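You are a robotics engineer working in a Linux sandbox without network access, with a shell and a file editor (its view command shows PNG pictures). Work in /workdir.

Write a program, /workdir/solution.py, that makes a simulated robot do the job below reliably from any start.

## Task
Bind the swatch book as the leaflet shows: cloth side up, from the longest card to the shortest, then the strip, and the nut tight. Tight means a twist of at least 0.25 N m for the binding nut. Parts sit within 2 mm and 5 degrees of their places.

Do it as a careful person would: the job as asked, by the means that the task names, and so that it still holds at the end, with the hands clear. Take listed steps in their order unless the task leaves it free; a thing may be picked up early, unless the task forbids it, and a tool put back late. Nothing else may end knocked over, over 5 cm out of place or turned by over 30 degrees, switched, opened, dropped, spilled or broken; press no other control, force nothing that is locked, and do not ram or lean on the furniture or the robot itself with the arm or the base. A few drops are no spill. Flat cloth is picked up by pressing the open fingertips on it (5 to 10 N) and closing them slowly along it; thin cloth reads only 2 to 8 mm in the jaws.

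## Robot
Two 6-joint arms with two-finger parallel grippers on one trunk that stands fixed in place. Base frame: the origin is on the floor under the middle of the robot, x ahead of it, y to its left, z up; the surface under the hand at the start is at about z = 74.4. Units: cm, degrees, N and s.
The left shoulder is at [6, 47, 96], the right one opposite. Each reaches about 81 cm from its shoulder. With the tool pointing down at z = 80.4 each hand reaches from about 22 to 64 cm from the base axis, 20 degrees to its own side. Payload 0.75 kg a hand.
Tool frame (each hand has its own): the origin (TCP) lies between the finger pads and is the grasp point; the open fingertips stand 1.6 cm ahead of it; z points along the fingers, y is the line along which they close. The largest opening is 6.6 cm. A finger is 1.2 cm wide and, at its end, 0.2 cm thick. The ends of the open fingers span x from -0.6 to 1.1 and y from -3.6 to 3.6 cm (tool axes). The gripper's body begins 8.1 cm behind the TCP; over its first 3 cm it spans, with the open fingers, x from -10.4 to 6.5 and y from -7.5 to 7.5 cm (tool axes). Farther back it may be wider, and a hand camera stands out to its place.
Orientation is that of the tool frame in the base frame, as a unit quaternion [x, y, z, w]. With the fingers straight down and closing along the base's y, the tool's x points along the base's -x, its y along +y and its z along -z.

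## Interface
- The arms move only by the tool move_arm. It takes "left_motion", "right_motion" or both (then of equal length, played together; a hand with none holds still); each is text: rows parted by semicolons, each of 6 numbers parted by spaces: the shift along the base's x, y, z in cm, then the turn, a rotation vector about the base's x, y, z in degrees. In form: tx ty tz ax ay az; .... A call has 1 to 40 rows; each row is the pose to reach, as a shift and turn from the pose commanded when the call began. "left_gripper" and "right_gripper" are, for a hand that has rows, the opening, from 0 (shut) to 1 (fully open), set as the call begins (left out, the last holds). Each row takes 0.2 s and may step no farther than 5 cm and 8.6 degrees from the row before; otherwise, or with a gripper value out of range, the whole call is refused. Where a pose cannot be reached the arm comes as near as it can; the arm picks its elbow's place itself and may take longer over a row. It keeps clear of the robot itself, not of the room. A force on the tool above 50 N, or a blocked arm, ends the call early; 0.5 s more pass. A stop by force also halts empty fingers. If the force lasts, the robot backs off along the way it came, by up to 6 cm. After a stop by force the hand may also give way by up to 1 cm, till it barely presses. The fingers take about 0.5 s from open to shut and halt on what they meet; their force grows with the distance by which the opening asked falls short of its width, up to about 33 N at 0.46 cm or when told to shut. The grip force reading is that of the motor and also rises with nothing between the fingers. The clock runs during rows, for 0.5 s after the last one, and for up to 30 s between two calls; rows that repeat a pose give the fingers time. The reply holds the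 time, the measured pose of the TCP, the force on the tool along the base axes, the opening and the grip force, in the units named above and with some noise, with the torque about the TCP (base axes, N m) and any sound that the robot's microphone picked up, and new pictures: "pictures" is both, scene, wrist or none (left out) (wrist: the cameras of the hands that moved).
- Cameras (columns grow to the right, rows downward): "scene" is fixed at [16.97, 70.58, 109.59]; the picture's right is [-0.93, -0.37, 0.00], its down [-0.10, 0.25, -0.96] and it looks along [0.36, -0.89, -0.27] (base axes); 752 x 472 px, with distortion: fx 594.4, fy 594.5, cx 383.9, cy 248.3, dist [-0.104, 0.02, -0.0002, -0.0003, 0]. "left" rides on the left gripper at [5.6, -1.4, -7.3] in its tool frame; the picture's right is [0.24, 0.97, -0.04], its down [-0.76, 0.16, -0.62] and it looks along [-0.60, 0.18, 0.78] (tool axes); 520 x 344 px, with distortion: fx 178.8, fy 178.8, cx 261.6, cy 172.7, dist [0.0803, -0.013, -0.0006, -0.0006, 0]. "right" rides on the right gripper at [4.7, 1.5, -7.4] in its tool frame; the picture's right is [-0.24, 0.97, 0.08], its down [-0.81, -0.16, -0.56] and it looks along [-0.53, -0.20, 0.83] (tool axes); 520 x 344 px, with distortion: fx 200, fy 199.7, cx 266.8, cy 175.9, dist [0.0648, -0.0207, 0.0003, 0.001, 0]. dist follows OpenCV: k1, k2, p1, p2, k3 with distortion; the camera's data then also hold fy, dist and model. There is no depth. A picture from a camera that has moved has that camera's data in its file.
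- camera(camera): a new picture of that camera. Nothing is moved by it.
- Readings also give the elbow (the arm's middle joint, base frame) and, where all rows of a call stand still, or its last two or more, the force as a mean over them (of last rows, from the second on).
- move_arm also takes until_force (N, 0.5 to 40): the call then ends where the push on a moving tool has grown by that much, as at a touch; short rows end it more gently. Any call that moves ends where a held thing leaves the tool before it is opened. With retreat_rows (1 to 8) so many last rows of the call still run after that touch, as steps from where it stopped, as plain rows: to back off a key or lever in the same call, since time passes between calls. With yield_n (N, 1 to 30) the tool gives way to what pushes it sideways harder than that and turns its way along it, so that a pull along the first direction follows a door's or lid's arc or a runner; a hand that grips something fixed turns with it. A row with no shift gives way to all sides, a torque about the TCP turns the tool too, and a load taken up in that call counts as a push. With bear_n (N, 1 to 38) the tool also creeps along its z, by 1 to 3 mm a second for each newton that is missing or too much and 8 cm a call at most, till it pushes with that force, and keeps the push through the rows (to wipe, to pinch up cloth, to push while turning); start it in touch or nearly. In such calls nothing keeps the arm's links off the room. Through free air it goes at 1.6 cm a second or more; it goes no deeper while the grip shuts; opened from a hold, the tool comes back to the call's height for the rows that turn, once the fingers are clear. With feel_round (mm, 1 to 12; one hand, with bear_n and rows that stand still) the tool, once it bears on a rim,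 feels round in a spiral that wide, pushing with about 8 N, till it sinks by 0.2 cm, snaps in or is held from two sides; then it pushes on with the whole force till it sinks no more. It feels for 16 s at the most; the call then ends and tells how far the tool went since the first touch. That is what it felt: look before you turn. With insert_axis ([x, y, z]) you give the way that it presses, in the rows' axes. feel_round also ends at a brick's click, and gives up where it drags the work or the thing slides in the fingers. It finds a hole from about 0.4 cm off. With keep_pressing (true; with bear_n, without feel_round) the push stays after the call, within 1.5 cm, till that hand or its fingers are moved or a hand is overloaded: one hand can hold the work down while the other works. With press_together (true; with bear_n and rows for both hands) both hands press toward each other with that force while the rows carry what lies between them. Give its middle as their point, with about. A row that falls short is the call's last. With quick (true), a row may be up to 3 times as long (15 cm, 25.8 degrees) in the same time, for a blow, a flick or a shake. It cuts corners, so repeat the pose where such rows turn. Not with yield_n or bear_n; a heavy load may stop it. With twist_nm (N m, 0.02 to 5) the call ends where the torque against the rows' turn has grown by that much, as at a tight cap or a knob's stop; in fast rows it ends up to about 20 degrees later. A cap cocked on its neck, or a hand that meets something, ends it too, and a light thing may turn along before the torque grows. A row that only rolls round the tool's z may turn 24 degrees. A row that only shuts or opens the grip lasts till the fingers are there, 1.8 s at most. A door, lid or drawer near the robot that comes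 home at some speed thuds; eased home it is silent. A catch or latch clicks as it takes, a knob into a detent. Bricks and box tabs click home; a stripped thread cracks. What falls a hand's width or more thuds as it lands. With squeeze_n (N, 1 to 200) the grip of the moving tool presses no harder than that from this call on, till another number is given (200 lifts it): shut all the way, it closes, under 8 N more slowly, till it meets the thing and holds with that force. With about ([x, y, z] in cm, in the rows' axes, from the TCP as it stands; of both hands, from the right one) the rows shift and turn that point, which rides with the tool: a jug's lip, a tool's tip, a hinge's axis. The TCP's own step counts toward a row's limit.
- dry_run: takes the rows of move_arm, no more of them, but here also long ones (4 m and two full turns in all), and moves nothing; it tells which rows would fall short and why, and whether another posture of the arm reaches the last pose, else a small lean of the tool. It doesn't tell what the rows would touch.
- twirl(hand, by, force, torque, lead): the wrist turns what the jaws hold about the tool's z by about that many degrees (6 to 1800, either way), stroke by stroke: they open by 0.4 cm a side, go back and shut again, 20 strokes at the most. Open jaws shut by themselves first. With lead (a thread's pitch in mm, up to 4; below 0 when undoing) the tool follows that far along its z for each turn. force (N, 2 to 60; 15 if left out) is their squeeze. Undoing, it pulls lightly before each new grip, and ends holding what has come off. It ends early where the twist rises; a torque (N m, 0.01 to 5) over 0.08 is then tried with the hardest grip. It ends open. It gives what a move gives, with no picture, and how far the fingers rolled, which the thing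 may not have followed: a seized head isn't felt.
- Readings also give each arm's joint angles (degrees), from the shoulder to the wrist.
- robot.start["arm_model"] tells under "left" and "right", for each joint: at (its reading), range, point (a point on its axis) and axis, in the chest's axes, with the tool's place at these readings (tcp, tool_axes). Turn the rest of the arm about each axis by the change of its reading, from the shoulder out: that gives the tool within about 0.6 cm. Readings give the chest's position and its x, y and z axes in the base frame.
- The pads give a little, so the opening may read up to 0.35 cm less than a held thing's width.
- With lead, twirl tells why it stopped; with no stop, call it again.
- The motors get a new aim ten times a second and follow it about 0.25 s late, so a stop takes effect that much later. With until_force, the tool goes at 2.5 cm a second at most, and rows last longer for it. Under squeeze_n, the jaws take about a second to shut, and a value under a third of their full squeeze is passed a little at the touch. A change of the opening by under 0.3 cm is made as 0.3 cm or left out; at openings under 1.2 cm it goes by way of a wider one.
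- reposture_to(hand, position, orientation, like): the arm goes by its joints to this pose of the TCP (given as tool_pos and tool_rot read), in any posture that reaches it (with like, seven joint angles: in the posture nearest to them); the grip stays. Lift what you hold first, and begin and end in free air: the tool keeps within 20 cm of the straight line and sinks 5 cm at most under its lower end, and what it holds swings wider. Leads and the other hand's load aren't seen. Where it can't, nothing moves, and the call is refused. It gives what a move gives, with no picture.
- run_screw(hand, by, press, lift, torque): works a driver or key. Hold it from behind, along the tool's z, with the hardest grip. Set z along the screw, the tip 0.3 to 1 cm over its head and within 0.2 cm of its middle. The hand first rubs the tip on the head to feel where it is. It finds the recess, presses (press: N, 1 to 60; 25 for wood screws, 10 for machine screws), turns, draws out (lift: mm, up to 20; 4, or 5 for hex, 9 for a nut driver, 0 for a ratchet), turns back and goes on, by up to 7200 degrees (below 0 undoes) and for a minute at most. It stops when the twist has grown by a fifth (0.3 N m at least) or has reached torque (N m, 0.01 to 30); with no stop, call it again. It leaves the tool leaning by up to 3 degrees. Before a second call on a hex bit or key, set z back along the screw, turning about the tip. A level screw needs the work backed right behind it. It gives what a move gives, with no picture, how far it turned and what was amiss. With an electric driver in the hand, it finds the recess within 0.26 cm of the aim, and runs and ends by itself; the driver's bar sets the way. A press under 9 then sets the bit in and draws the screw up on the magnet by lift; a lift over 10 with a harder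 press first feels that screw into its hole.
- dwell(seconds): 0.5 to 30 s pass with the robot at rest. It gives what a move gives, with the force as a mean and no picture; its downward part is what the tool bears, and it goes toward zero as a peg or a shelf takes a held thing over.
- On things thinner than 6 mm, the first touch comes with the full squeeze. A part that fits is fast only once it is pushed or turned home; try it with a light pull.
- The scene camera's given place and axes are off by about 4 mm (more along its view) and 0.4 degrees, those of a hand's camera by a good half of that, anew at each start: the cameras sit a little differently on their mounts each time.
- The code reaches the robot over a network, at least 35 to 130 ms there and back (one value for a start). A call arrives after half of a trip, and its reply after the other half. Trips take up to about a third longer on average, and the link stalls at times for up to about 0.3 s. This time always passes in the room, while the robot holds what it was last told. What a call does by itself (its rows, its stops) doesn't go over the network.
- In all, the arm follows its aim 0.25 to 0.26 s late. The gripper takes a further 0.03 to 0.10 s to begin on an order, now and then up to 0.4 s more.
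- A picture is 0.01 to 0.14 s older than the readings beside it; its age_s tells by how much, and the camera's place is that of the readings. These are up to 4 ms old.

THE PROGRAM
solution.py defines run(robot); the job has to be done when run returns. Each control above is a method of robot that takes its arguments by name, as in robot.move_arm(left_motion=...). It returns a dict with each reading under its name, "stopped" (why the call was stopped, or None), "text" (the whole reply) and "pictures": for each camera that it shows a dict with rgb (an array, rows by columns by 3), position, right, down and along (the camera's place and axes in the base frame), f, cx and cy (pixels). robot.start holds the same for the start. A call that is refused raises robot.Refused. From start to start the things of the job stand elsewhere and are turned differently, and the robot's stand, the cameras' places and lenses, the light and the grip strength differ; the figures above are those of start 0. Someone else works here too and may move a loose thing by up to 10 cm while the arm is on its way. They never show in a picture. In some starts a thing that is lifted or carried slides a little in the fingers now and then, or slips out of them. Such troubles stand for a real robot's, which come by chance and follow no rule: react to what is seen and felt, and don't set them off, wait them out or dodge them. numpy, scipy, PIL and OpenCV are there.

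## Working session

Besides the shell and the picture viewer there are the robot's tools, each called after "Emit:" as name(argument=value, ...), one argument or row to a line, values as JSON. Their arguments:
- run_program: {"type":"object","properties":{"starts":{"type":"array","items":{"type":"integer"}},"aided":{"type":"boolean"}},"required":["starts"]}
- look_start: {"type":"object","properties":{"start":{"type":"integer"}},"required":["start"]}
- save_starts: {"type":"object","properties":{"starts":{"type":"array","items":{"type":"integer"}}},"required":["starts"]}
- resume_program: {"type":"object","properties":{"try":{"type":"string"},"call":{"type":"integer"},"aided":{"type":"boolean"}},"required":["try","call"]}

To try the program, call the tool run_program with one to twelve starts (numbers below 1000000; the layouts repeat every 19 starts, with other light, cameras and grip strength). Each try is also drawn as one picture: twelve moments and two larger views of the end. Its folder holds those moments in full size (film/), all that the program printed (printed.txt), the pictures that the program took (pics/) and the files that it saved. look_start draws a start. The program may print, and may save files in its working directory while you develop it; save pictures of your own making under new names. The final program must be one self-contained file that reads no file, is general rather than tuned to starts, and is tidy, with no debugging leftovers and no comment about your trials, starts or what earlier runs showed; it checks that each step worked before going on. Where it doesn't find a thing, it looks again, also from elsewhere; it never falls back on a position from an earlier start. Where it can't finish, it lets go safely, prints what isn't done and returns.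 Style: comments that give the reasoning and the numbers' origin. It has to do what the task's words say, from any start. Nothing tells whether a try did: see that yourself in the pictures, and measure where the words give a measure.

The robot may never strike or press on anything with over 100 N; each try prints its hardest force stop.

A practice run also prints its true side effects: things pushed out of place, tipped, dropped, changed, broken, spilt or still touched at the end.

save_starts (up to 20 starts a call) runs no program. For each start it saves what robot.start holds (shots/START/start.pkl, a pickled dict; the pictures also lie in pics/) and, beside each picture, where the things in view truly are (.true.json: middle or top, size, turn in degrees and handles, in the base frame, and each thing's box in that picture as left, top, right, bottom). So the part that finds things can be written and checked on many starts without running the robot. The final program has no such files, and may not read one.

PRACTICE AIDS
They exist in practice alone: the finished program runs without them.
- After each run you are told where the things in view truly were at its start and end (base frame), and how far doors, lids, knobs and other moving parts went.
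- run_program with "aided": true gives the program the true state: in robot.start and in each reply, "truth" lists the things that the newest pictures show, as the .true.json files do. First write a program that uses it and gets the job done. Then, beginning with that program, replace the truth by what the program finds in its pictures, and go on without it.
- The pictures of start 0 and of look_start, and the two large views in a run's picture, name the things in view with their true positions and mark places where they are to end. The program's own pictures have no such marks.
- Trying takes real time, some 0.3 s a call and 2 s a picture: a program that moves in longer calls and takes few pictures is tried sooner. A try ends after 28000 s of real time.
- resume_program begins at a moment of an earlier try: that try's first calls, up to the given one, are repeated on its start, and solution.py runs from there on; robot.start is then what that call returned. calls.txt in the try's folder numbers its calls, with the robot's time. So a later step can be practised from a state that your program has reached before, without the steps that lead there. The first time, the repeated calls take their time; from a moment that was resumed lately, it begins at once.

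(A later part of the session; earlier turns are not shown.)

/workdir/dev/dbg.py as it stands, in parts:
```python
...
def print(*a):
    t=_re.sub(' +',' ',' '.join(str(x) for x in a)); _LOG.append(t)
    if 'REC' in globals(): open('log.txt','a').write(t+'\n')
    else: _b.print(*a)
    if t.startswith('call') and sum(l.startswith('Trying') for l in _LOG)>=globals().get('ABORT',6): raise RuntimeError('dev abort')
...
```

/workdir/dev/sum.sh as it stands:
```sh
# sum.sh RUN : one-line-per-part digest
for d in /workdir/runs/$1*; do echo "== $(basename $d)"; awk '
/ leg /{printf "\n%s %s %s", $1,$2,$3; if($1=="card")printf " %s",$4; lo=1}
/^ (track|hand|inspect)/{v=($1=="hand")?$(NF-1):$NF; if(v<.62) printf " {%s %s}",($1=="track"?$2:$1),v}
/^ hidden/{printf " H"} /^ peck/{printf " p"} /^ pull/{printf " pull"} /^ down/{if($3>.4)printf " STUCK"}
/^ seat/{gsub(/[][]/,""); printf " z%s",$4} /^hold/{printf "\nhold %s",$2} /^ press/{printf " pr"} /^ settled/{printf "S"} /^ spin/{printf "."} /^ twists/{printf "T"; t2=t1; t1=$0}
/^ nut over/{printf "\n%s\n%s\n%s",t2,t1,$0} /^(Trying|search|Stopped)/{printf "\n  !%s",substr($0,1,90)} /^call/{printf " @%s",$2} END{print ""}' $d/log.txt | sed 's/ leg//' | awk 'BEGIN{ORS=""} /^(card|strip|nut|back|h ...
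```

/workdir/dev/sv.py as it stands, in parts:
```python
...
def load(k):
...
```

Emit:
run_program(
  starts=[58,59,62,71,72,73],
  aided=true,
)

```text
start 58: the program ran to its end; ended at 822 s after 571 calls; force stops 0; side effects: none; picture: runs/034_start58/film.png
truly, at the start (base frame, cm): swatch book back middle [37.5, -3.2, 75.7], turned 109.0 degrees; green satin swatch middle [49.1, 22.1, 75.5], turned 98.0 degrees; cream cotton swatch middle [39.9, -18.1, 75.5], turned 98.0 degrees; red satin swatch middle [51.3, 14.2, 75.5], turned 98.0 degrees; grey wool swatch middle [35.5, 13.6, 75.5], turned 79.0 degrees; purple lining swatch middle [55.0, -16.1, 75.5], turned 103.0 degrees; black crepe swatch middle [33.3, 22.1, 75.5], turned 76.0 degrees; binding strip middle [51.5, -25.6, 75.7], turned -118.0 degrees; binding nut middle [46.0, -21.3, 74.8], turned 179.0 degrees; card rest middle [43.8, 17.8, 74.5], turned -89.0 degrees; card rest middle [47.0, -21.5, 74.5], turned -82.0 degrees; jar lid middle [46.4, 34.8, 74.8], turned -78.0 degrees; nozzle slider middle [33.0, 38.7, 74.9], turned -111.0 degrees; orange tray middle [45.3, -41.8, 74.8], turned -45.0 degrees; puffer bulb middle [57.2, 36.4, 76.4], turned -124.0 degrees; chalk jar middle [44.0, 47.1, 76.0], turned -59.0 degrees
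truly, at the end (base frame, cm): swatch book back middle [38.2, -3.7, 75.7], turned 110.0 degrees; green satin swatch middle [37.9, -4.0, 74.3], turned 108.0 degrees; cream cotton swatch middle [37.0, -4.3, 74.5], turned 109.0 degrees; red satin swatch middle [36.1, -4.6, 74.8], turned 108.0 degrees; grey wool swatch middle [35.1, -4.9, 75.1], turned 108.0 degrees; purple lining swatch middle [34.2, -5.2, 75.4], turned 109.0 degrees; black crepe swatch middle [33.3, -5.5, 75.7], turned 109.0 degrees; binding strip middle [31.5, -6.2, 76.2], turned -71.0 degrees; binding nut middle [31.4, -6.1, 77.3], turned -23.0 degrees; nozzle slider middle [33.0, 38.7, 74.9], turned -111.0 degrees; jar lid middle [46.4, 34.8, 74.8], turned -78.0 degrees; chalk jar middle [44.0, 47.1, 76.0], turned -59.0 degrees; orange tray middle [45.3, -41.8, 74.8], turned -45.0 degrees; card rest middle [43.8, 17.8, 74.5], turned -89.0 degrees; tension nut middle [29.9, -59.3, 74.4], turned -140.0 degrees; card rest middle [47.0, -21.5, 74.5], turned -82.0 degrees
VERDICT ok [] ['The swatch book is bound.']

start 59: the program ran to its end; ended at 977 s after 677 calls; force stops 0; side effects: none; picture: runs/034_start59/film.png
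truly, at the start (base frame, cm): swatch book back middle [47.7, 6.1, 75.8], turned -104.0 degrees; green satin swatch middle [47.1, 30.3, 75.6], turned 86.0 degrees; cream cotton swatch middle [34.3, -0.5, 75.6], turned -118.0 degrees; red satin swatch middle [48.5, 21.4, 75.6], turned -94.0 degrees; grey wool swatch middle [33.6, 22.6, 75.6], turned -91.0 degrees; purple lining swatch middle [48.6, -5.8, 75.6], turned 53.0 degrees; black crepe swatch middle [32.5, 31.9, 75.6], turned 94.0 degrees; binding strip middle [39.7, -11.6, 75.9], turned 0.0 degrees; binding nut middle [52.0, -18.3, 74.5], turned 145.0 degrees; card rest middle [41.6, 26.6, 74.6], turned -94.0 degrees; card rest middle [38.4, -7.3, 74.6], turned -110.0 degrees; jar lid middle [44.6, 47.4, 75.0], turned -113.0 degrees; puffer bulb middle [54.4, 44.6, 76.8], turned -69.0 degrees; chalk jar middle [48.8, 52.7, 76.3], turned -89.0 degrees; orange tray middle [36.3, -32.8, 75.1], turned -84.0 degrees; nozzle slider middle [37.4, 56.3, 75.2], turned -57.0 degrees
truly, at the end (base frame, cm): swatch book back middle [41.8, 7.2, 75.8], turned 68.0 degrees; green satin swatch middle [41.6, 7.6, 74.4], turned 70.0 degrees; cream cotton swatch middle [40.7, 7.8, 74.7], turned 69.0 degrees; red satin swatch middle [39.7, 8.1, 75.0], turned 69.0 degrees; grey wool swatch middle [38.8, 8.5, 75.3], turned 69.0 degrees; purple lining swatch middle [37.9, 8.8, 75.6], turned 69.0 degrees; black crepe swatch middle [37.0, 9.1, 75.9], turned 68.0 degrees; binding strip middle [35.3, 9.9, 76.4], turned 68.0 degrees; binding nut middle [35.2, 9.9, 77.5], turned 12.0 degrees; tension nut middle [23.2, -46.4, 74.5], turned -94.0 degrees; orange tray middle [36.3, -32.8, 75.1], turned -84.0 degrees; card rest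 middle [41.6, 26.6, 74.6], turned -94.0 degrees; jar lid middle [44.6, 47.4, 75.0], turned -113.0 degrees; nozzle slider middle [37.4, 56.3, 75.2], turned -57.0 degrees; bobbin winder middle [37.5, -56.5, 78.7], turned -48.0 degrees; chalk jar middle [48.8, 52.7, 76.3], turned -89.0 degrees
VERDICT ok ['the back is not where it was'] ['The swatch book is bound.']

start 62: the program ran to its end; ended at 933 s after 616 calls; force stops 0; side effects: none; picture: runs/034_start62/film.png
truly, at the start (base frame, cm): swatch book back middle [43.4, -12.8, 76.7], turned -75.0 degrees; green satin swatch middle [55.2, 8.8, 76.2], turned 57.0 degrees; cream cotton swatch middle [41.6, -25.0, 76.2], turned -104.0 degrees; red satin swatch middle [50.9, 0.5, 76.2], turned -127.0 degrees; grey wool swatch middle [39.8, 10.1, 76.2], turned -138.0 degrees; purple lining swatch middle [57.0, -26.4, 76.2], turned 94.0 degrees; black crepe swatch middle [43.4, 18.8, 76.2], turned -138.0 degrees; binding strip middle [52.2, -34.2, 76.4], turned -152.0 degrees; binding nut middle [30.2, -24.0, 75.2], turned -13.0 degrees; card rest middle [48.0, -30.0, 75.2], turned -96.0 degrees; card rest middle [48.6, 8.7, 75.2], turned -130.0 degrees; orange tray middle [37.8, -52.5, 75.7], turned -107.0 degrees; jar lid middle [48.0, 26.3, 75.7], turned -108.0 degrees; nozzle slider middle [43.5, 34.9, 75.8], turned -95.0 degrees
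truly, at the end (base frame, cm): swatch book back middle [35.2, -7.3, 76.7], turned -5.0 degrees; green satin swatch middle [35.2, -6.9, 75.1], turned -5.0 degrees; cream cotton swatch middle [35.4, -5.9, 75.5], turned -4.0 degrees; red satin swatch middle [35.5, -4.8, 75.8], turned -4.0 degrees; grey wool swatch middle [35.5, -3.8, 76.1], turned -5.0 degrees; purple lining swatch middle [35.6, -2.7, 76.4], turned -5.0 degrees; black crepe swatch middle [35.7, -1.7, 76.7], turned -5.0 degrees; binding strip middle [35.8, 0.4, 77.3], turned 175.0 degrees; binding nut middle [35.8, 0.5, 78.5], turned -46.0 degrees; nozzle slider middle [43.5, 34.9, 75.8], turned -95.0 degrees; orange tray middle [37.8, -52.5, 75.7], turned -107.0 degrees; card rest middle [48.0, -30.0, 75.2], turned -96.0 degrees; jar lid middle [48.0, 26.3, 75.7], turned -108.0 degrees; tension nut middle [30.0, -65.9, 75.3], turned -52.0 degrees; chalk jar middle [58.2, 35.1, 76.9], turned -111.0 degrees; card rest middle [48.6, 8.6, 75.2], turned -130.0 degrees
VERDICT ok [] ['The swatch book is bound.']

start 71: the program ran to its end; ended at 763 s after 514 calls; force stops 0; side effects: none; picture: runs/034_start71/film.png
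truly, at the start (base frame, cm): swatch book back middle [40.5, -6.1, 76.9], turned -88.0 degrees; green satin swatch middle [45.8, 4.4, 76.4], turned 84.0 degrees; cream cotton swatch middle [35.1, -29.0, 76.4], turned 97.0 degrees; red satin swatch middle [32.5, -19.2, 76.4], turned 88.0 degrees; grey wool swatch middle [48.3, -17.9, 76.4], turned 105.0 degrees; purple lining swatch middle [29.9, 4.3, 76.4], turned 93.0 degrees; black crepe swatch middle [50.5, -26.9, 76.4], turned 82.0 degrees; binding strip middle [33.9, 12.4, 76.7], turned -27.0 degrees; binding nut middle [23.6, -16.2, 75.4], turned -74.0 degrees; card rest middle [39.3, 8.8, 75.5], turned 91.0 degrees; orange tray middle [25.8, -49.7, 76.0], turned -62.0 degrees; jar lid middle [37.9, 24.4, 76.0], turned -102.0 degrees; puffer bulb middle [51.0, 27.9, 77.7], turned -141.0 degrees; card rest middle [40.0, -23.3, 75.5], turned 96.0 degrees; tension nut middle [24.7, -66.0, 75.5], turned -59.0 degrees; leaflet middle [68.7, -1.9, 87.8], turned -90.0 degrees
truly, at the end (base frame, cm): swatch book back middle [35.8, -5.8, 76.9], turned 91.0 degrees; green satin swatch middle [35.3, -5.8, 75.4], turned 92.0 degrees; cream cotton swatch middle [34.3, -5.9, 75.7], turned 91.0 degrees; red satin swatch middle [33.3, -6.0, 76.0], turned 91.0 degrees; grey wool swatch middle [32.2, -6.0, 76.3], turned 90.0 degrees; purple lining swatch middle [31.2, -6.0, 76.6], turned 91.0 degrees; black crepe swatch middle [30.2, -6.0, 77.0], turned 91.0 degrees; binding strip middle [28.1, -6.0, 77.5], turned -89.0 degrees; binding nut middle [28.1, -6.0, 78.7], turned -95.0 degrees; orange tray middle [25.8, -49.7, 76.0], turned -62.0 degrees; jar lid middle [37.9, 24.4, 76.0], turned -102.0 degrees; card rest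 middle [40.0, -23.3, 75.5], turned 96.0 degrees; puffer bulb middle [51.0, 27.9, 77.7], turned -141.0 degrees; card rest middle [39.3, 8.8, 75.5], turned 91.0 degrees; tension nut middle [24.7, -66.0, 75.5], turned -59.0 degrees
VERDICT ok [] ['The swatch book is bound.']

start 72: the program ran to its end; ended at 1031 s after 650 calls; force stops 0; side effects: swatch nut on the floor; picture: runs/034_start72/film.png
truly, at the start (base frame, cm): swatch book back middle [39.6, 6.5, 75.9], turned -92.0 degrees; green satin swatch middle [50.7, -3.2, 75.7], turned -74.0 degrees; cream cotton swatch middle [37.7, 23.8, 75.7], turned -86.0 degrees; red satin swatch middle [54.1, -11.1, 75.7], turned -89.0 degrees; grey wool swatch middle [38.2, -13.7, 75.7], turned -74.0 degrees; purple lining swatch middle [54.6, 25.7, 75.7], turned 92.0 degrees; black crepe swatch middle [35.0, -5.7, 75.7], turned 87.0 degrees; binding strip middle [52.7, 17.6, 75.9], turned -10.0 degrees; binding nut middle [31.5, -12.2, 75.1], turned 148.0 degrees; card rest middle [46.0, -8.3, 74.8], turned -81.0 degrees; orange tray middle [41.7, -27.6, 75.3], turned -144.0 degrees; card rest middle [45.0, 20.2, 74.8], turned -82.0 degrees; tension nut middle [35.5, -43.0, 74.7], turned -77.0 degrees; jar lid middle [41.1, 42.8, 75.2], turned -31.0 degrees
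truly, at the end (base frame, cm): swatch book back middle [37.7, 4.4, 75.9], turned 98.0 degrees; green satin swatch middle [37.4, 4.4, 74.6], turned 98.0 degrees; cream cotton swatch middle [36.4, 4.3, 74.9], turned 98.0 degrees; red satin swatch middle [35.6, 4.2, 75.2], turned 98.0 degrees; grey wool swatch middle [34.6, 3.9, 75.4], turned 98.0 degrees; purple lining swatch middle [33.8, 3.8, 75.7], turned 98.0 degrees; black crepe swatch middle [32.8, 3.6, 76.0], turned 98.0 degrees; binding strip middle [31.0, 3.4, 76.5], turned 98.0 degrees; tension nut middle [35.5, -43.0, 74.7], turned -77.0 degrees; orange tray middle [41.7, -27.6, 75.3], turned -144.0 degrees; chalk jar middle [45.4, 47.6, 76.5], turned -50.0 degrees; card rest middle [45.1, 20.1, 74.8], turned -82.0 degrees; bobbin winder middle [49.0, -54.5, 78.7], turned -117.0 degrees; card rest middle [46.0, -8.4, 74.8], turned -80.0 degrees; puffer bulb middle [57.3, 46.4, 76.9], turned -62.0 degrees; hem marker foot middle [45.6, 62.7, 76.6], turned -62.0 degrees
VERDICT  nut OFF  ['the fingers did not get down beside the nut', 'stopped in row 6 (right hand): the held thing '] ['Stopped: the nut is nowhere to be seen. Not done: nut, tightening.']

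start 73: the program ran to its end; ended at 883 s after 626 calls; force stops 0; side effects: none; picture: runs/034_start73/film.png
truly, at the start (base frame, cm): swatch book back middle [35.9, 1.1, 75.8], turned -93.0 degrees; green satin swatch middle [44.0, 22.1, 75.6], turned 74.0 degrees; cream cotton swatch middle [34.7, -11.8, 75.6], turned 92.0 degrees; red satin swatch middle [42.2, 12.3, 75.6], turned -110.0 degrees; grey wool swatch middle [28.8, 16.7, 75.6], turned 82.0 degrees; purple lining swatch middle [48.4, -10.4, 75.6], turned -83.0 degrees; black crepe swatch middle [30.0, 25.6, 75.6], turned -109.0 degrees; binding strip middle [48.3, -19.2, 75.9], turned 158.0 degrees; binding nut middle [44.7, -26.8, 74.5], turned -150.0 degrees; card rest middle [37.7, 18.8, 74.7], turned -107.0 degrees; card rest middle [40.9, -15.9, 74.7], turned -85.0 degrees; puffer bulb middle [50.1, 39.7, 76.8], turned -115.0 degrees; jar lid middle [33.1, 42.8, 75.1], turned -112.0 degrees; nozzle slider middle [26.3, 45.2, 75.2], turned -91.0 degrees; chalk jar middle [41.6, 49.5, 76.3], turned -86.0 degrees; leaflet middle [66.7, -4.9, 87.7], turned -86.0 degrees
truly, at the end (base frame, cm): swatch book back middle [34.0, 3.4, 75.8], turned 66.0 degrees; green satin swatch middle [33.8, 3.8, 74.5], turned 67.0 degrees; cream cotton swatch middle [32.9, 4.2, 74.7], turned 67.0 degrees; red satin swatch middle [32.0, 4.4, 75.0], turned 66.0 degrees; grey wool swatch middle [31.1, 4.8, 75.3], turned 66.0 degrees; purple lining swatch middle [30.2, 5.2, 75.6], turned 66.0 degrees; black crepe swatch middle [29.4, 5.5, 75.9], turned 66.0 degrees; binding strip middle [27.7, 6.3, 76.4], turned -114.0 degrees; binding nut middle [27.7, 6.3, 77.4], turned -81.0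 degrees; orange tray middle [41.4, -40.9, 75.2], turned -148.0 degrees; card rest middle [37.7, 18.8, 74.7], turned -107.0 degrees; tension nut middle [33.0, -56.1, 74.6], turned -32.0 degrees; card rest middle [40.9, -15.9, 74.7], turned -85.0 degrees; bobbin winder middle [40.7, -64.5, 78.6], turned -125.0 degrees
VERDICT ok [] ['The swatch book is bound.']
```

```bash
cd /workdir; sh dev/sum.sh 034 | cut -c1-400; sed -n '/^nut leg/,$p' runs/034_start72/log.txt | cut -c1-220 | head -80; cat dev/lg2.py dev/ev.py
```

```text
== 034_start58
 | card 1 0.2 p p p p z0.06 | card 2 0.0 p p p z0.08 | card 3 0.5 {hand 0.60} p p z0.06 | card 4 0.5 p z0.02 | card 5 0.0 {hand 0.61} p p p p z0.09 | card 6 0.2 p z0.11 | strip 0.0 p z0.15 | nut 0.0 p p pull z0.83 | hold 0.4 pr pr pr pr prS.....S..........S......STTT
 twists [0.28 0.31 0.21 0.28 0.42 0.46] 2.28 angle before 111
 twists [0.34 0.45] 2.28 angle before 124
 nut over strip 0.13
== 034_start59
 | back 1.3 {back 0.06}
  !Trying again: the back is not where it was @46
  !search back [ 60.64 9.58 74.17 0. 0. -21.83] 0.08 | back 1.7 | card 1 0.0 p p p z0.17 | card 2 0.6 p p z0.19 | card 3 0.0 p z0.18 | card 4 0.0 p z0.16 | card 5 5.4 p p p p {back 0.61} p p p z0.19 | card 6 0.0 p p z0.2 | strip 3.1 p z0.06 | nut 5.5 | nut 0.0 p p pull z0.71 | hold 0.8 pr pr pr pr pr prS. {back 0.59}. {back 0.59}..... {back 0.60}. {back 0.60}... {back 0.59}.S......... {back 0.56}S
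 twists [0.27 0.34 0.38 0.42] 2.28 angle before 31
 twists [0.41 0.44] 2.32 angle before 48
 nut over strip -0.00
== 034_start62
 | back 0.0 | card 1 0.0 p p z0.06 | card 2 0.0 p p z0.05 | card 3 5.8 | card 3 0.0 p z0.07 | card 4 5.3 | card 4 0.0 p p p z0.06 | card 5 0.0 p z0.09 | card 6 2.6 p p z0.13 | strip 0.0 p p z0.13 | nut 0.0 p pull z0.36 | hold 0.0 prS..S...S...... {back 0.59}..S.. {back 0.59}. {back 0.59}STT {back 0.56}T
 twists [0.37 0.4 ] 2.52 angle before 19
 twists [0.3 0.37 0.37 0.45] 2.5 angle before 28
 nut over strip -0.09
== 034_start71
 | back 0.1 | card 1 0.0 {hand 0.57} p z0.04 | card 2 0.0 p p z0.02 | card 3 0.0 {hand 0.53} p {hand 0.56} z0.05 | card 4 0.0 {hand 0.59} {hand 0.61} p z-0.05 | card 5 0.0 {hand 0.60} p p z0.1 | card 6 0.0 {hand 0.56} p z0.12 | strip 0.0 p z-0.08 | nut 0.0 {nut 0.57} {hand 0.60} p pull z0.6 | hold 0.4 pr pr prS.......S........S..STTSTT
 twists [0.36 0.43] 2.54 angle before 169
 twists [0.47 0.45] 2.51 angle before 177
 nut over strip 0.06
== 034_start72
 | back 0.0 | card 1 4.6 | card 1 0.0 p p p p z0.05 | card 2 0.0 p z0.06 | card 3 4.3 | card 3 0.1 {hand 0.57} p z0.1 | card 4 0.0 p p p z0.09 | card 5 0.0 p p p p z0.06 | card 6 0.0 p p z0.11 | strip 0.0 p z0.19 | nut 0.0
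  !Trying again: the fingers did not get down beside the nut @431 | nut 0.0
  !Trying again: stopped in row 6 (right hand): the held thing left the tool; the commanded p @505
  !search nut False 0.16
  !search nut False 0.11
  !search nut False 0.11
  !Stopped: the nut is nowhere to be seen. Not done: nut, tightening.
== 034_start73
 | back 0.1 | card 1 0.0 p z0.15 | card 2 0.0 p p z0.06 | card 3 0.0 p {hand 0.61} z0.13 | card 4 0.3 p z0.1 | card 5 0.1 p p STUCK z-0.05 | card 6 0.0 p p z0.05 | strip 0.0 p z-0.05 | nut 0.0 p p pull z0.61 | hold 0.4 pr pr prS.......S.........S.....STTSTSTTTTTSTT
 twists brisk 2.23 angle before 141
 twists brisk 2.23 angle before 145
 nut over strip -0.10
nut leg 0.0 right [-0.15 0. 0.54 -0. 0. 0. ] False call 415
 track nut [-0. 0.06 -0. 0. ] 0.79
 track nut [ 0.04 -0.02 -0. 0. ] 0.79
 track nut [ 0.04 -0.03 -0. -0. ] 0.82
 err [ 0.07 -0.11 -0.68] [-3.5, -2.2, 19.6] lack 0.00
Trying again: the fingers did not get down beside the nut
 truth [('swatch book', [37.7, 4.4, 75.9], 98.0, 0), ('green satin', [37.4, 4.4, 74.6], 98.0, 0), ('cream cotto', [36.4, 4.3, 74.9], 98.0, 0), ('red satin s', [35.6, 4.2, 75.2], 98.0, 0), ('grey wool s', [34.6, 3.9, 75.4
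call 431
nut leg 0.0 right [-0. -0.15 0.54 -0. -0. 90. ] False call 487
 track nut [-0. 0.03 -0. 0.02] 0.82
 track nut [0.06 0.02 0. 0.01] 0.78
 track nut [ 0.02 0.05 0. -0. ] 0.75
 err [-0.08 0.02 0.15] [-1.4, -3.0, 2.4] lack 0.00
Trying again: stopped in row 6 (right hand): the held thing left the tool; the commanded pose is now the measured one
 truth [('swatch book', [37.7, 4.4, 75.9], 98.0, 0), ('green satin', [37.4, 4.4, 74.6], 98.0, 0), ('cream cotto', [36.4, 4.3, 74.9], 98.0, 0), ('red satin s', [35.6, 4.2, 75.2], 98.0, 0), ('grey wool s', [34.6, 3.9, 75.4
call 505
search nut False 0.16
search nut False 0.11
search nut False 0.11
Stopped: the nut is nowhere to be seen. Not done: nut, tightening.
import pickle,sys,glob,numpy as np
np.set_printoptions(precision=1,suppress=True,linewidth=200)
L=pickle.load(open(glob.glob(f'/workdir/runs/{sys.argv[1]}*/log.pkl')[0],'rb'))
f=lambda v:' '.join('%.1f'%x for x in v)
for i in range(int(sys.argv[2]),min(int(sys.argv[3]),len(L))):
    n,kw,r=L[i]; h='left' if 'left_motion' in kw or kw.get('hand')=='left' else 'right'
    print(i,h[0],*['| %s r%.0f F %s w%.2f'%(f(r[a+'_tool_pos']),r[a+'_joint angles'][-1],' '.join('%.0f'%x for x in r[a+'_force']),r[a+'_gripper_width']) for a in ('left','right')],(r['stopped'] or '')[:30],*[(t['name'][-4:],f(t['centre']),t['yaw'],t['tilt']) for t in r.get('truth',[]) if r['pictures'] and any(k in t['name'] for k in sys.argv[4:])])
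# events: things that jump between pictures while not near a closed hand
import pickle,sys,glob,numpy as np
L=pickle.load(open(glob.glob(f'/workdir/runs/{sys.argv[1]}*/log.pkl')[0],'rb')); last={}
for i,(n,kw,r) in enumerate(L):
    if r.get('stopped'): print(i,'STOP',r['stopped'][:90])
    s=[l[:80] for l in r.get('text','').split('\n') if 'sound' in l or 'hear' in l]
    if s: print(i,s)
    for t in r.get('truth',[]) if r['pictures'] else []:
        if not any(k in t['name'] for k in sys.argv[2:]): continue
        k=t['name']+('LR'[t['centre'][1]<-2] if 'rest' in t['name'] else ''); c=np.r_[t['centre'],t['yaw']/8]
        if k in last and np.linalg.norm(c-last[k][0])>.6: print(last[k][1],'-',i,k,last[k][0][:3],'->',t['centre'],t['yaw'],t['tilt'],'L',r['left_tool_pos'],'R',r['right_tool_pos'])
        last[k]=(c,i)
```

```bash
cd /workdir && python3 dev/lg2.py 034_start72 415 432 "binding nut" | cut -c1-200; echo ...; python3 dev/lg2.py 034_start72 487 515 "binding nut" | cut -c1-200; python3 - <<'E'
import pickle
L=pickle.load(open('/workdir/runs/034_start72/log.pkl','rb'))
for i in range(503,508):
    n,kw,r=L[i]; print(i,n,{k:str(v)[:200] for k,v in kw.items()}, r['clock'], r['stopped']); print([l for l in r['text'].split('\n') if 'sound' in l or 'hear' in l], r['right_finger_force'])
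E
for r in 028_start0 029_start5 031_start3 032_start58; do echo $r; grep -B6 -A3 "held thing left" runs/$r/log.txt | cut -c1-130; done
```

```text
415 l | 29.2 21.4 93.2 r45 F 6 -7 -0 w6.03 | 23.8 -34.4 96.1 r37 F 4 4 1 w6.03 
416 l | 23.5 33.6 96.4 r30 F 4 -5 1 w6.03 | 23.8 -34.4 96.1 r37 F 4 5 2 w6.03 
417 r | 23.4 33.6 96.4 r30 F 5 -5 2 w6.03 | 27.2 -29.2 95.0 r-4 F -5 -4 -2 w3.64 
418 r | 23.4 33.6 96.4 r30 F 4 -5 2 w6.03 | 29.6 -23.6 92.5 r-44 F -5 -6 -0 w3.64 
419 r | 23.4 33.6 96.4 r30 F 5 -5 2 w6.03 | 31.1 -17.9 88.6 r-85 F -4 -6 0 w3.64 
420 r | 23.4 33.6 96.4 r30 F 4 -5 2 w6.03 | 31.5 -12.3 83.7 r-125 F -4 -7 2 w3.64 
421 r | 23.4 33.6 96.4 r30 F 4 -4 2 w6.03 | 31.5 -12.2 82.4 r-125 F 1 1 4 w3.64 
422 r | 23.4 33.6 96.4 r30 F 4 -4 1 w6.03 | 31.5 -12.2 82.4 r-125 F -0 0 3 w3.64  (' nut', '31.5 -12.2 75.1', 148.0, 0)
423 r | 23.4 33.6 96.4 r30 F 5 -5 1 w6.03 | 31.4 -12.2 79.6 r-125 F 2 0 3 w3.64 
424 r | 23.4 33.6 96.4 r30 F 4 -4 1 w6.03 | 31.4 -12.2 79.5 r-125 F 1 0 2 w3.64  (' nut', '31.5 -12.2 75.1', 148.0, 0)
425 r | 23.4 33.6 96.4 r30 F 4 -5 1 w6.03 | 31.4 -12.2 77.9 r-125 F -0 1 2 w3.64 
426 r | 23.4 33.6 96.4 r30 F 4 -5 2 w6.03 | 31.4 -12.2 77.8 r-125 F -0 1 3 w3.64  (' nut', '31.5 -12.2 75.1', 148.0, 0)
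427 r | 23.4 33.6 96.4 r30 F 4 -5 2 w6.03 | 31.5 -12.2 77.1 r-125 F -3 -1 9 w3.67 
428 r | 23.4 33.6 96.4 r30 F 5 -4 2 w6.03 | 31.5 -12.1 77.1 r-125 F -2 -2 10 w3.68 
429 r | 23.4 33.6 96.4 r30 F 4 -5 1 w6.03 | 31.5 -12.1 77.1 r-125 F -1 -0 13 w3.69 
430 r | 23.4 33.6 96.4 r30 F 4 -5 2 w6.03 | 31.6 -12.1 77.1 r-125 F -4 -2 20 w3.71 
431 r | 23.4 33.6 96.4 r30 F 5 -4 1 w6.03 | 31.6 -12.1 77.1 r-125 F -3 -3 20 w3.71 
...
487 l | 36.3 23.4 92.8 r-88 F 6 -6 -0 w6.60 | 24.0 -34.3 96.0 r36 F 4 5 -0 w6.60 
488 l | 32.2 26.9 95.0 r-49 F 7 -5 -0 w6.60 | 24.0 -34.3 96.0 r36 F 4 4 0 w6.60 
489 l | 27.9 30.2 96.3 r-9 F 6 -5 -0 w6.60 | 24.0 -34.3 96.0 r36 F 5 4 -0 w6.60 
490 l | 23.6 33.5 96.4 r30 F 6 -3 1 w6.60 | 24.0 -34.3 96.0 r36 F 5 4 1 w6.60 
491 r | 23.5 33.6 96.4 r30 F 5 -4 2 w6.60 | 28.8 -27.6 94.2 r73 F -5 -5 -0 w3.60 
492 r | 23.5 33.6 96.4 r30 F 6 -3 1 w6.60 | 31.6 -20.2 90.1 r109 F -5 -6 1 w3.60 
493 r | 23.5 33.6 96.4 r30 F 6 -3 1 w6.60 | 31.8 -12.5 83.6 r144 F -5 -8 2 w3.60 
494 r | 23.5 33.6 96.4 r30 F 6 -3 1 w6.60 | 31.6 -12.6 82.5 r144 F 0 -1 3 w3.60 
495 r | 23.5 33.6 96.4 r30 F 6 -4 1 w6.60 | 31.6 -12.6 82.5 r144 F 1 -1 4 w3.60  (' nut', '31.6 -12.4 75.1', 149.0, 0)
496 r | 23.5 33.6 96.4 r30 F 5 -3 1 w6.60 | 31.6 -12.6 79.6 r144 F -1 1 2 w3.60 
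497 r | 23.5 33.6 96.4 r30 F 6 -3 1 w6.60 | 31.6 -12.6 79.5 r144 F -1 2 4 w3.60  (' nut', '31.6 -12.4 75.1', 149.0, 0)
498 r | 23.5 33.6 96.4 r30 F 7 -3 1 w6.60 | 31.8 -12.3 78.0 r144 F -3 -3 3 w3.60 
499 r | 23.5 33.6 96.4 r30 F 5 -2 1 w6.60 | 31.8 -12.3 78.0 r144 F -4 -3 3 w3.60  (' nut', '31.6 -12.4 75.1', 149.0, 0)
500 r | 23.5 33.6 96.4 r30 F 6 -3 2 w6.60 | 31.9 -12.4 76.7 r144 F -5 -5 4 w3.60 
501 r | 23.5 33.6 96.4 r30 F 6 -4 -0 w6.60 | 31.8 -12.5 76.7 r144 F 5 7 -6 w3.60 
502 r | 23.5 33.6 96.4 r30 F 4 -3 2 w6.60 | 31.8 -12.6 76.3 r143 F -1 -3 2 w3.60 
503 r | 23.5 33.6 96.4 r30 F 6 -3 1 w6.60 | 31.7 -12.6 76.3 r143 F 1 2 4 w2.26 
504 r | 23.5 33.6 96.4 r30 F -2 2 -2 w6.60 | 31.8 -12.6 81.3 r144 F -1 -0 0 w0.00 stopped in row 6 (right hand):
505 r | 23.5 33.6 96.4 r30 F -2 2 -2 w6.60 | 31.8 -12.7 81.3 r144 F 1 -1 1 w0.00 
506 r | 23.5 33.6 96.4 r30 F -1 2 -1 w6.60 | 31.8 -12.7 81.3 r144 F 0 1 1 w2.00 
507 r | 23.5 33.6 96.4 r30 F -1 3 -1 w6.60 | 31.7 -12.8 85.4 r144 F 1 0 -6 w2.00 
508 r | 23.5 33.6 96.4 r30 F -2 2 -2 w6.60 | 31.6 -12.8 85.1 r144 F 0 0 4 w2.00 
509 l | 23.5 33.6 96.3 r30 F 0 -1 2 w6.60 | 31.6 -12.8 85.1 r144 F 0 0 3 w2.00 
510 r | 23.5 33.6 96.2 r30 F -0 0 2 w6.60 | 29.3 -17.7 87.2 r100 F 5 7 -2 w6.57 
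511 r | 23.5 33.6 96.2 r30 F -0 -0 1 w6.60 | 26.4 -19.9 88.0 r54 F 3 6 -1 w6.57 
512 r | 23.5 33.6 96.2 r30 F -1 0 2 w6.60 | 26.4 -19.9 88.0 r54 F 4 7 -3 w6.57 
513 r | 23.5 33.6 96.2 r30 F -0 -0 2 w6.60 | 23.7 -8.2 88.0 r64 F -2 -8 0 w6.57 
514 r | 23.5 33.6 96.2 r30 F -0 -1 2 w6.60 | 23.7 -8.2 87.9 r64 F -2 -9 1 w6.57 
503 move_arm {'squeeze_n': '20', 'right_motion': '0.0000 0.0000 0.0000 0.0000 0.0000 -0.0000; 0.0000 0.0000 0.0000 0.0000 0.0000 -0.0000; 0.0000 0.0000 0.0000 0.0000 0.0000 -0.0000; 0.0000 0.0000 0.0000 0.0000 0.0000 -0.0000; 0.0000 0.0000 0.0000 0.0', 'right_gripper': '0.0'} 760.1 None
[] 19.4
504 move_arm {'right_motion': '0.5956 0.4195 1.0838 1.2362 -1.0372 -0.5530; 0.5980 0.4168 2.3405 1.2307 -1.0467 -0.5668; 0.5793 0.3856 3.5980 1.2243 -1.0561 -0.5811; 0.5393 0.3257 4.8551 1.2169 -1.0653 -0.5960; 0.4988 0.2668 5.7344'} 762.8 stopped in row 6 (right hand): the held thing left the tool; the commanded pose is now the measured one
['heard: thud, thud'] 2.3
505 move_arm {'right_motion': '0.0000 0.0000 0.0000 0.0000 -0.0000 -0.0000; 0.0000 0.0000 0.0000 0.0000 -0.0000 -0.0000; 0.0000 0.0000 0.0000 0.0000 -0.0000 -0.0000'} 763.9 None
[] 2.6
506 move_arm {'right_motion': '0.0000 0.0000 0.0000 0.0000 -0.0000 -0.0000; 0.0000 0.0000 0.0000 0.0000 -0.0000 -0.0000; 0.0000 0.0000 0.0000 0.0000 -0.0000 -0.0000', 'right_gripper': '0.30303030303030304'} 765.2 None
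[] 0.2
507 move_arm {'right_motion': '0.2520 0.3059 0.7137 0.8361 -0.6598 -0.1751; 0.2457 0.2912 2.1718 0.8301 -0.6698 -0.1935; 0.2098 0.2370 3.6346 0.8232 -0.6790 -0.2125; 0.1670 0.1754 4.6605 0.8178 -0.6849 -0.2262; 0.1441 0.1430 5.1005'} 766.8 None
[] 0.0
028_start0
 seat [-0.05 -0.01 0.07 -0.12 -0.82 0.28]
card 3 leg 0.0 right [-0.6 0. 0.9 -0. 0. 0. ] False call 226
 track card 3 [ 0.03 0.04 -0.01 0.07] 0.92
 track card 3 [ 0.01 -0. -0.02 0.03] 0.83
 track card 3 [-0. -0.02 -0.02 -0.11] 0.78
 err [-0.02 -0.07 -0. ] [-8.2, -3.6, 2.6] lack 0.00
Trying again: stopped in row 6 (right hand): the held thing left the tool; the commanded pose is now the measured one
 truth [('swatch book', [44.4, -1.5, 76.6], 109.0, 0), ('green satin', [44.0, -1.7, 75.1], 109.0, 0), ('cream cotto', [43.1, -1.9,
call 240
search card 3 None [ 52.73 -20.64 76.12 -0. -0. -167.52]
029_start5
 seat [ 0.06 -0.02 0.13 -0.07 -0.45 -0.29]
nut leg 0.0 right [-0.15 0. 0.47 -0. 0. 0. ] False call 389
 track nut [-0.09 -0.04 -0. 0. ] 0.82
 track nut [-0.05 -0.01 -0. -0. ] 0.79
 track nut [-0.03 -0. -0. 11.46] 0.81
 err [-0.08 0.06 0.14] [0.3, 2.1, 4.4] lack 0.00
Trying again: stopped in row 5 (right hand): the held thing left the tool; the commanded pose is now the measured one
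 truth [('swatch book', [36.5, -8.4, 76.7], -1.0, 0), ('green satin', [36.6, -8.1, 75.2], -1.0, 0), ('cream cotto', [36.5, -7.0, 7
call 406
search nut None [ 30.94 -23.35 75.82 0. 0. -0.01]
031_start3
 seat [-0.04 0.05 0.18 0.97 -0.75 -0.64]
card 5 leg 4.7 right [-6.87 0. 0.86 -0. -6. -0. ] [ 59. -30. 73.24 0. 0. 60. ] call 260
 track card 5 [ 0.01 -0.04 -0. 0.15] 0.96
 track card 5 [ 0.02 -0.04 0. -0.21] 0.95
 track card 5 [ 0.03 -0.01 -0. 0.07] 0.93
 err [-0.02 0.06 0.14] [-10.6, -8.0, 3.9] lack 0.00
Trying again: stopped in row 6 (right hand): the held thing left the tool; the commanded pose is now the measured one
 truth [('swatch book', [42.4, 3.1, 75.2], 124.0, 0), ('green satin', [42.1, 2.9, 73.7], 123.0, 0), ('cream cotto', [41.2, 2.3, 74
call 276
search card 5 None [ 59.52 -12.05 74.85 0. 0. -0.51]
032_start58
 seat [ 0.01 0.03 0.05 -0.05 -0.24 1.19]
card 2 leg 0.0 right [-0.6 0. 0.9 -0. 0. 0. ] False call 80
 track card 2 [-0.02 -0.05 -0.04 -0.06] 0.75
 track card 2 [-0.01 0.02 -0.04 0.07] 0.75
 track card 2 [ 0.01 -0.01 -0.02 -0.09] 0.73
 err [ 0.03 -0.04 0.19] [-0.5, 0.5, 3.0] lack 0.00
Trying again: stopped in row 6 (right hand): the held thing left the tool; the commanded pose is now the measured one
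 truth [('swatch book', [37.5, -3.2, 75.7], 108.0, 0), ('green satin', [37.1, -3.2, 74.3], 109.0, 0), ('cream cotto', [39.5, -18.2
call 94
search card 2 None [ 33.5 -19.02 75.55 -0. -0. -171.91]
```

```bash
cd /workdir && sed -n '500,508p' runs/034_start72/calls.txt | cut -c1-150; ls runs/034_start72 | head -20; python3 - <<'E'
import pickle
L=pickle.load(open('/workdir/runs/034_start72/log.pkl','rb'))
print(L[504][1]); print(L[504][2]['text'])
E
cat src/p6.py | sed -n 1,140p
```

```text
500 755.9 s move_arm
501 756.8 s move_arm
502 757.8 s move_arm
503 760.1 s move_arm
504 762.8 s move_arm
505 763.9 s move_arm
506 765.2 s move_arm
507 766.8 s move_arm
508 767.6 s reposture_to
calls.txt
d001.jpg
d002.jpg
d003.jpg
d004.jpg
d005.jpg
d006.jpg
d007.jpg
d008.jpg
d009.jpg
d010.jpg
d011.jpg
d012.jpg
d013.jpg
d014.jpg
d015.jpg
d016.jpg
d017.jpg
d018.jpg
d019.jpg
{'right_motion': '0.5956 0.4195 1.0838 1.2362 -1.0372 -0.5530; 0.5980 0.4168 2.3405 1.2307 -1.0467 -0.5668; 0.5793 0.3856 3.5980 1.2243 -1.0561 -0.5811; 0.5393 0.3257 4.8551 1.2169 -1.0653 -0.5960; 0.4988 0.2668 5.7344 1.2111 -1.0716 -0.6068; 0.4782 0.2373 6.1110 1.2085 -1.0743 -0.6115'}
clock: 762.8
left_tool_pos: [23.47, 33.62, 96.4]
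left_tool_rot: [0.02, 0.999, -0.027, -0.021]
left_force: [-2.0, 2.3, -1.5]
left_wrist_torque: [-0.09, -0.07, -0.04]
left_gripper_width: 6.6
left_finger_force: 0.0
left_joint angles: [33.9, -23.2, 0.0, 131.9, 4.1, 71.7, 30.2]
left_elbow: [0.68, 50.5, 125.9]
right_tool_pos: [31.77, -12.63, 81.3]
right_tool_rot: [0.708, 0.705, -0.041, 0.008]
right_force: [-0.9, -0.2, 0.2]
right_wrist_torque: [0.16, 0.0, -0.02]
right_gripper_width: 0.0
right_finger_force: 2.3
right_joint angles: [53.2, 30.4, 0.0, 95.6, -0.2, 58.6, 143.5]
right_elbow: [18.22, -30.71, 118.82]
right joints allow a turn about the tool's z of: [30.0, -310.0]
chest position: [0.01, -0.01, 96.0]
chest axes: [[1.0, 0.0, 0.0], [0.0, 1.0, 0.0], [0.0, 0.0, 1.0]]
heard: thud, thud
stopped in row 6 (right hand): the held thing left the tool; the commanded pose is now the measured one


# ---------------------------------------------------------------------------------------------------------------------
# Planning. Costs are on the scale of Arm.strain, where 3 is a pose at the very end of the reach.

REGRASP = 4  # laying a part down and taking it anew is a little worse than such a pose
UNREACHABLE = 60  # a pose more than 1 cm beyond the reach


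def distances(mask):
    """For each cell of a map with 2 cells per cm, the distance to the nearest cell outside the mask."""
    return cv2.distanceTransform(mask.astype(np.uint8), cv2.DIST_L2, 5) / 2


class Table:
    """Maps, 2 cells per cm, of the room on the table and of how high things may stand."""

    def __init__(self, views, back, loose):
        self.z = back.T[2, 3] - back.thick
        self.points = grid(MAP_LOW, MAP_HIGH, self.z, 2)
        self.gaps = np.full(self.points.shape[:2], np.inf)  # to where any loose part lies or lay
        self.update(views, back, loose)

    def update(self, views, back, loose):
        def measure(view, points):
            colours = view.colours(points)
            return np.dstack([unevenness(colours), np.ptp(np.log(colours + 15), axis=-1), colours.mean(-1)])

        x = self.points[:, 0, 0]
        gaps = self.gaps = np.min([self.gaps] + [part.gap(self.points) for part in loose], 0)
        edge, tint, light = np.moveaxis(consensus(views, self.points, measure), -1, 0)
        # Bare table is plain and grey, in light or shadow, and there is some under the back.
        bare = (edge < .14) & (tint < .18) & (np.abs(light / TABLE_GREY - 1) < .5)
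        for part in loose:
            bare &= part.gap(self.points) > 0
        bare |= back.gap(self.points) < 1.2
        # Blank paper looks like table. The leaflets stand beyond the parts, behind their own lower edge.
        far = x > x[(gaps < 3).any(1)].max()
        bare[far] = np.minimum.accumulate(bare[far])
        # Grey floor looks like it too, so only patches with 50 square cm near the parts count.
        count, patch = cv2.connectedComponents(bare.astype(np.uint8), connectivity=4)
        bare &= (np.bincount(patch[gaps < 9], minlength=count) > 200)[patch]
        self.room = distances(bare) - distances(~bare)
        # Unknown things may rise as steeply as a leaflet. The rests are low, and before the table is nothing.
        self.heights = np.where(gaps < 4, 2., np.minimum(3 - 2 * self.room, gaps - 2))
        self.heights[bare | ~np.maximum.accumulate(bare)] = 0

    @staticmethod
    def read(values, points):
        cell = np.clip((2 * (points[..., :2] - MAP_LOW)).round().astype(int), 0, np.subtract(values.shape, 1))
        return values[cell[..., 0], cell[..., 1]]

    def clearance(self, part, places, others):
        """The least room round a part at each of these places."""
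        room = np.min([self.room] + [other.gap(self.points) - 1 for other in others], 0)
        marks = [[x, y, 0] for x in np.linspace(part.tail, part.head, 2 + int(part.length / 2.5))
                 for y in (-part.half, 0, part.half)]
        return self.read(room, apply(places, marks)).min(-1)

    def places(self, part, others):
        """Poses in which the part can lie on the table: the roomiest of each block of 3 cm, 3 cm and 3 turns."""
        step = 6 if part.kind in ('card', 'back') else 10
        shifts = grid((20, -54), (65, 54), self.z + part.thick, 1).reshape(15, 3, 36, 3, 3).swapaxes(1, 2)
        found = []
        for yaws in np.arange(0, 360, step).reshape(-1, 3):
            T = np.tile([at(yaw=yaw * DEG) for yaw in yaws], (15 * 36, 9, 1, 1, 1))
            T[..., :3, 3] = shifts.reshape(-1, 9, 1, 3)
            T = T.reshape(-1, 27, 4, 4)
            room = self.clearance(part, T, others)
            found.append(T[np.arange(len(T)), room.argmax(1)][room.max(1) > -.6])
        return np.concatenate(found)

    def crowding(self, tools, others):
        """A cost of tool poses for how deep the hand's body would dip into what stands about, or into the platform."""
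        heights = self.heights.copy()
        for back in (part for part in others if part.kind == 'back'):
            heights[back.gap(self.points) < .5] = 2
            heights[norm(self.points - back.T[:3, 3]) < 3] = back.thick + POST_HEIGHT * back.scale
        body = apply(tools, HAND)
        dip = np.maximum(self.z + self.read(heights, body) + .5 - body[..., 2], 0).max(-1)
        return 3 * dip + 30 * np.maximum((PLATFORM - body[..., ::2]).min(-1), 0).max(-1)


def grasp(part, back=0., lean=0., turn=0.):
    """The tool's pose in the part's frame: `back` behind the holes, leaning and turned.

    The back is taken by its post, above the pins, and the others by their edges. The fingertips reach `bite` past the
    middle of what they hold: with strip and nut so little that they stay off the table, also when leaning.
    """
    if part.kind == 'back':
        height, bite = (POST_HEIGHT - .9) * part.scale, .8
    elif part.kind == 'card':
        height, bite = -part.thick / 2, .55
    elif part.kind == 'nut':
        height, bite = -.55 * part.scale, .55 - .5 * abs(np.sin(lean))
    else:
        height, bite = -part.thick / 2, part.thick / 2 - .1 - .5 * abs(np.sin(lean))
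    return at(-back, 0, height, turn) @ pitch(lean) @ FLIP @ at(-PAD / 2 if part.kind == 'nut' else -PAD, 0, bite - TIP)


def span(part, G):
    """The part's width between the fingers, and the opening to come down with."""
    if part.kind == 'back':
        return POST_WIDTH * part.scale, 1.9
    width = 2 * (part.half if abs(G[1, 1]) > .7 else part.head)
    return width, min(width + 1.3, OPENING)


def fingertips(tool, opening):
    """The outer corners of both fingertips."""
    return apply(tool, [[x, side * (opening / 2 + .3), TIP] for x in (-.25, .8) for side in (1, -1)])


def tightness(room):
    """A cost of having less than 2 cm of room. The maps draw things up to 0.6 cm too large, so that much may lack."""
    return np.where(room > -.6, np.maximum(2 - room, 0) ** 2, np.inf)


class Routes:
    """All ways to bring a part somewhere, directly or by laying it on the table and taking it anew.

    Costs are arrays by (place, arm, grasp).
    """

    def __init__(self, part, others, arms, table):
        self.part, self.arms, self.table = part, arms, table
        backs = np.linspace(.3, -part.tail - 1, int(part.length / 2.4) + 1) if part.kind == 'card' else [0]
        turns = {'card': (0, 180), 'strip': (0, 90, 180, 270), 'nut': range(0, 360, 30),
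                 'back': (0, 60, 90, 120, 180, 240, 270, 300)}[part.kind]
        leans = {'back': np.arange(-42, 43, 7), 'nut': np.arange(-30, 31, 10)}.get(part.kind, np.arange(-36, 37, 6))
        back, lean, turn = np.reshape(np.meshgrid(backs, leans, turns), (3, -1))
        self.grasps = np.array([grasp(part, *g) for g in zip(back, lean * DEG, turn * DEG)])
        own = (lean / 20) ** 2  # an upright grasp is the surest
        # On the bare table a leaning finger gets only a corner on a card's edge.
        flat = (lean / 5) ** 2 * (part.kind == 'card')
        # A card is threaded held at its holes, with the camera ahead of it. The nut is put on upright.
        barred = {'card': (back > 1) | (turn > 0), 'nut': lean}.get(part.kind, 0)
        # From a leaning hand the book is seen at a glancing angle, or not at all.
        self.final = np.where(barred, np.inf, (lean / 12) ** 2 * (part.kind != 'back'))
        self.first = self.effort(part.T[None], others)[0] + own + self.jostle(others)
```

View /workdir/runs/034_start72/film.png

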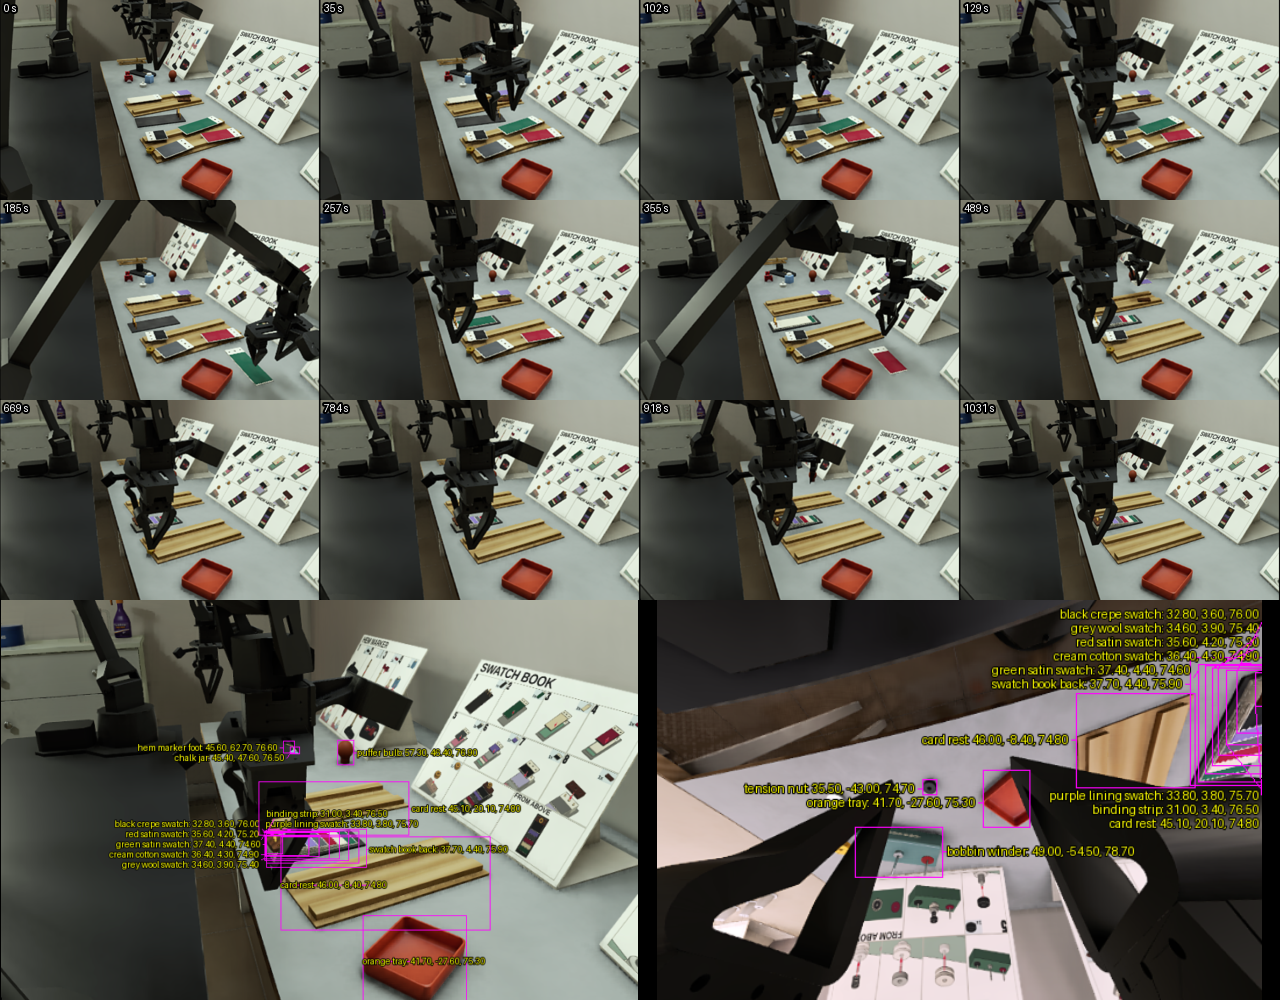

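```bash
cd /workdir && cat > dev/x1.py <<'E'
SQ = 20
LIFT = '0.5956 0.4195 1.0838 1.2362 -1.0372 -0.5530; 0.5980 0.4168 2.3405 1.2307 -1.0467 -0.5668; 0.5793 0.3856 3.5980 1.2243 -1.0561 -0.5811; 0.5393 0.3257 4.8551 1.2169 -1.0653 -0.5960; 0.4988 0.2668 5.7344 1.2111 -1.0716 -0.6068; 0.4782 0.2373 6.1110 1.2085 -1.0743 -0.6115'
def show(r):
    print(r['clock'], r['right_tool_pos'], r['right_gripper_width'], r['right_finger_force'], (r['stopped'] or '')[:50], [l for l in r['text'].split('\n') if 'heard' in l],
          [(t['centre'], t['tilt']) for t in r.get('truth', []) if t['name'] == 'binding nut'])
def run(robot):
    show(robot.move_arm(right_motion=';'.join(['0 0 0 0 0 0'] * 6), right_gripper=0., squeeze_n=SQ, pictures='both'))
    show(robot.move_arm(right_motion=LIFT, pictures='both'))
    show(robot.move_arm(right_motion='0 0 0 0 0 0', pictures='both'))
E
cp dev/x1.py solution.py
```

```text
(no output)
```

Emit:
resume_program(
  try="034_start72",
  call=502,
  aided=true,
)

```text
start 72: the program ran to its end; ended at 764 s after 3 calls; force stops 0; side effects: none; picture: runs/035_start72/film.png
truly, at the start (base frame, cm): swatch book back middle [39.6, 6.5, 75.9], turned -92.0 degrees; green satin swatch middle [50.7, -3.2, 75.7], turned -74.0 degrees; cream cotton swatch middle [37.7, 23.8, 75.7], turned -86.0 degrees; red satin swatch middle [54.1, -11.1, 75.7], turned -89.0 degrees; grey wool swatch middle [38.2, -13.7, 75.7], turned -74.0 degrees; purple lining swatch middle [54.6, 25.7, 75.7], turned 92.0 degrees; black crepe swatch middle [35.0, -5.7, 75.7], turned 87.0 degrees; binding strip middle [52.7, 17.6, 75.9], turned -10.0 degrees; binding nut middle [31.5, -12.2, 75.1], turned 148.0 degrees; card rest middle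 [46.0, -8.3, 74.8], turned -81.0 degrees; orange tray middle [41.7, -27.6, 75.3], turned -144.0 degrees; card rest middle [45.0, 20.2, 74.8], turned -82.0 degrees; tension nut middle [35.5, -43.0, 74.7], turned -77.0 degrees; jar lid middle [41.1, 42.8, 75.2], turned -31.0 degrees
truly, at the end (base frame, cm): 
759.9 [31.69, -12.61, 76.27] 2.26 18.9  [] [([31.6, -12.4, 75.1], 0)]
762.7 [31.65, -12.7, 81.25] 0.0 4.0 stopped in row 6 (right hand): the held thing left [] []
763.5 [31.66, -12.71, 81.25] 0.0 4.5  [] []
```

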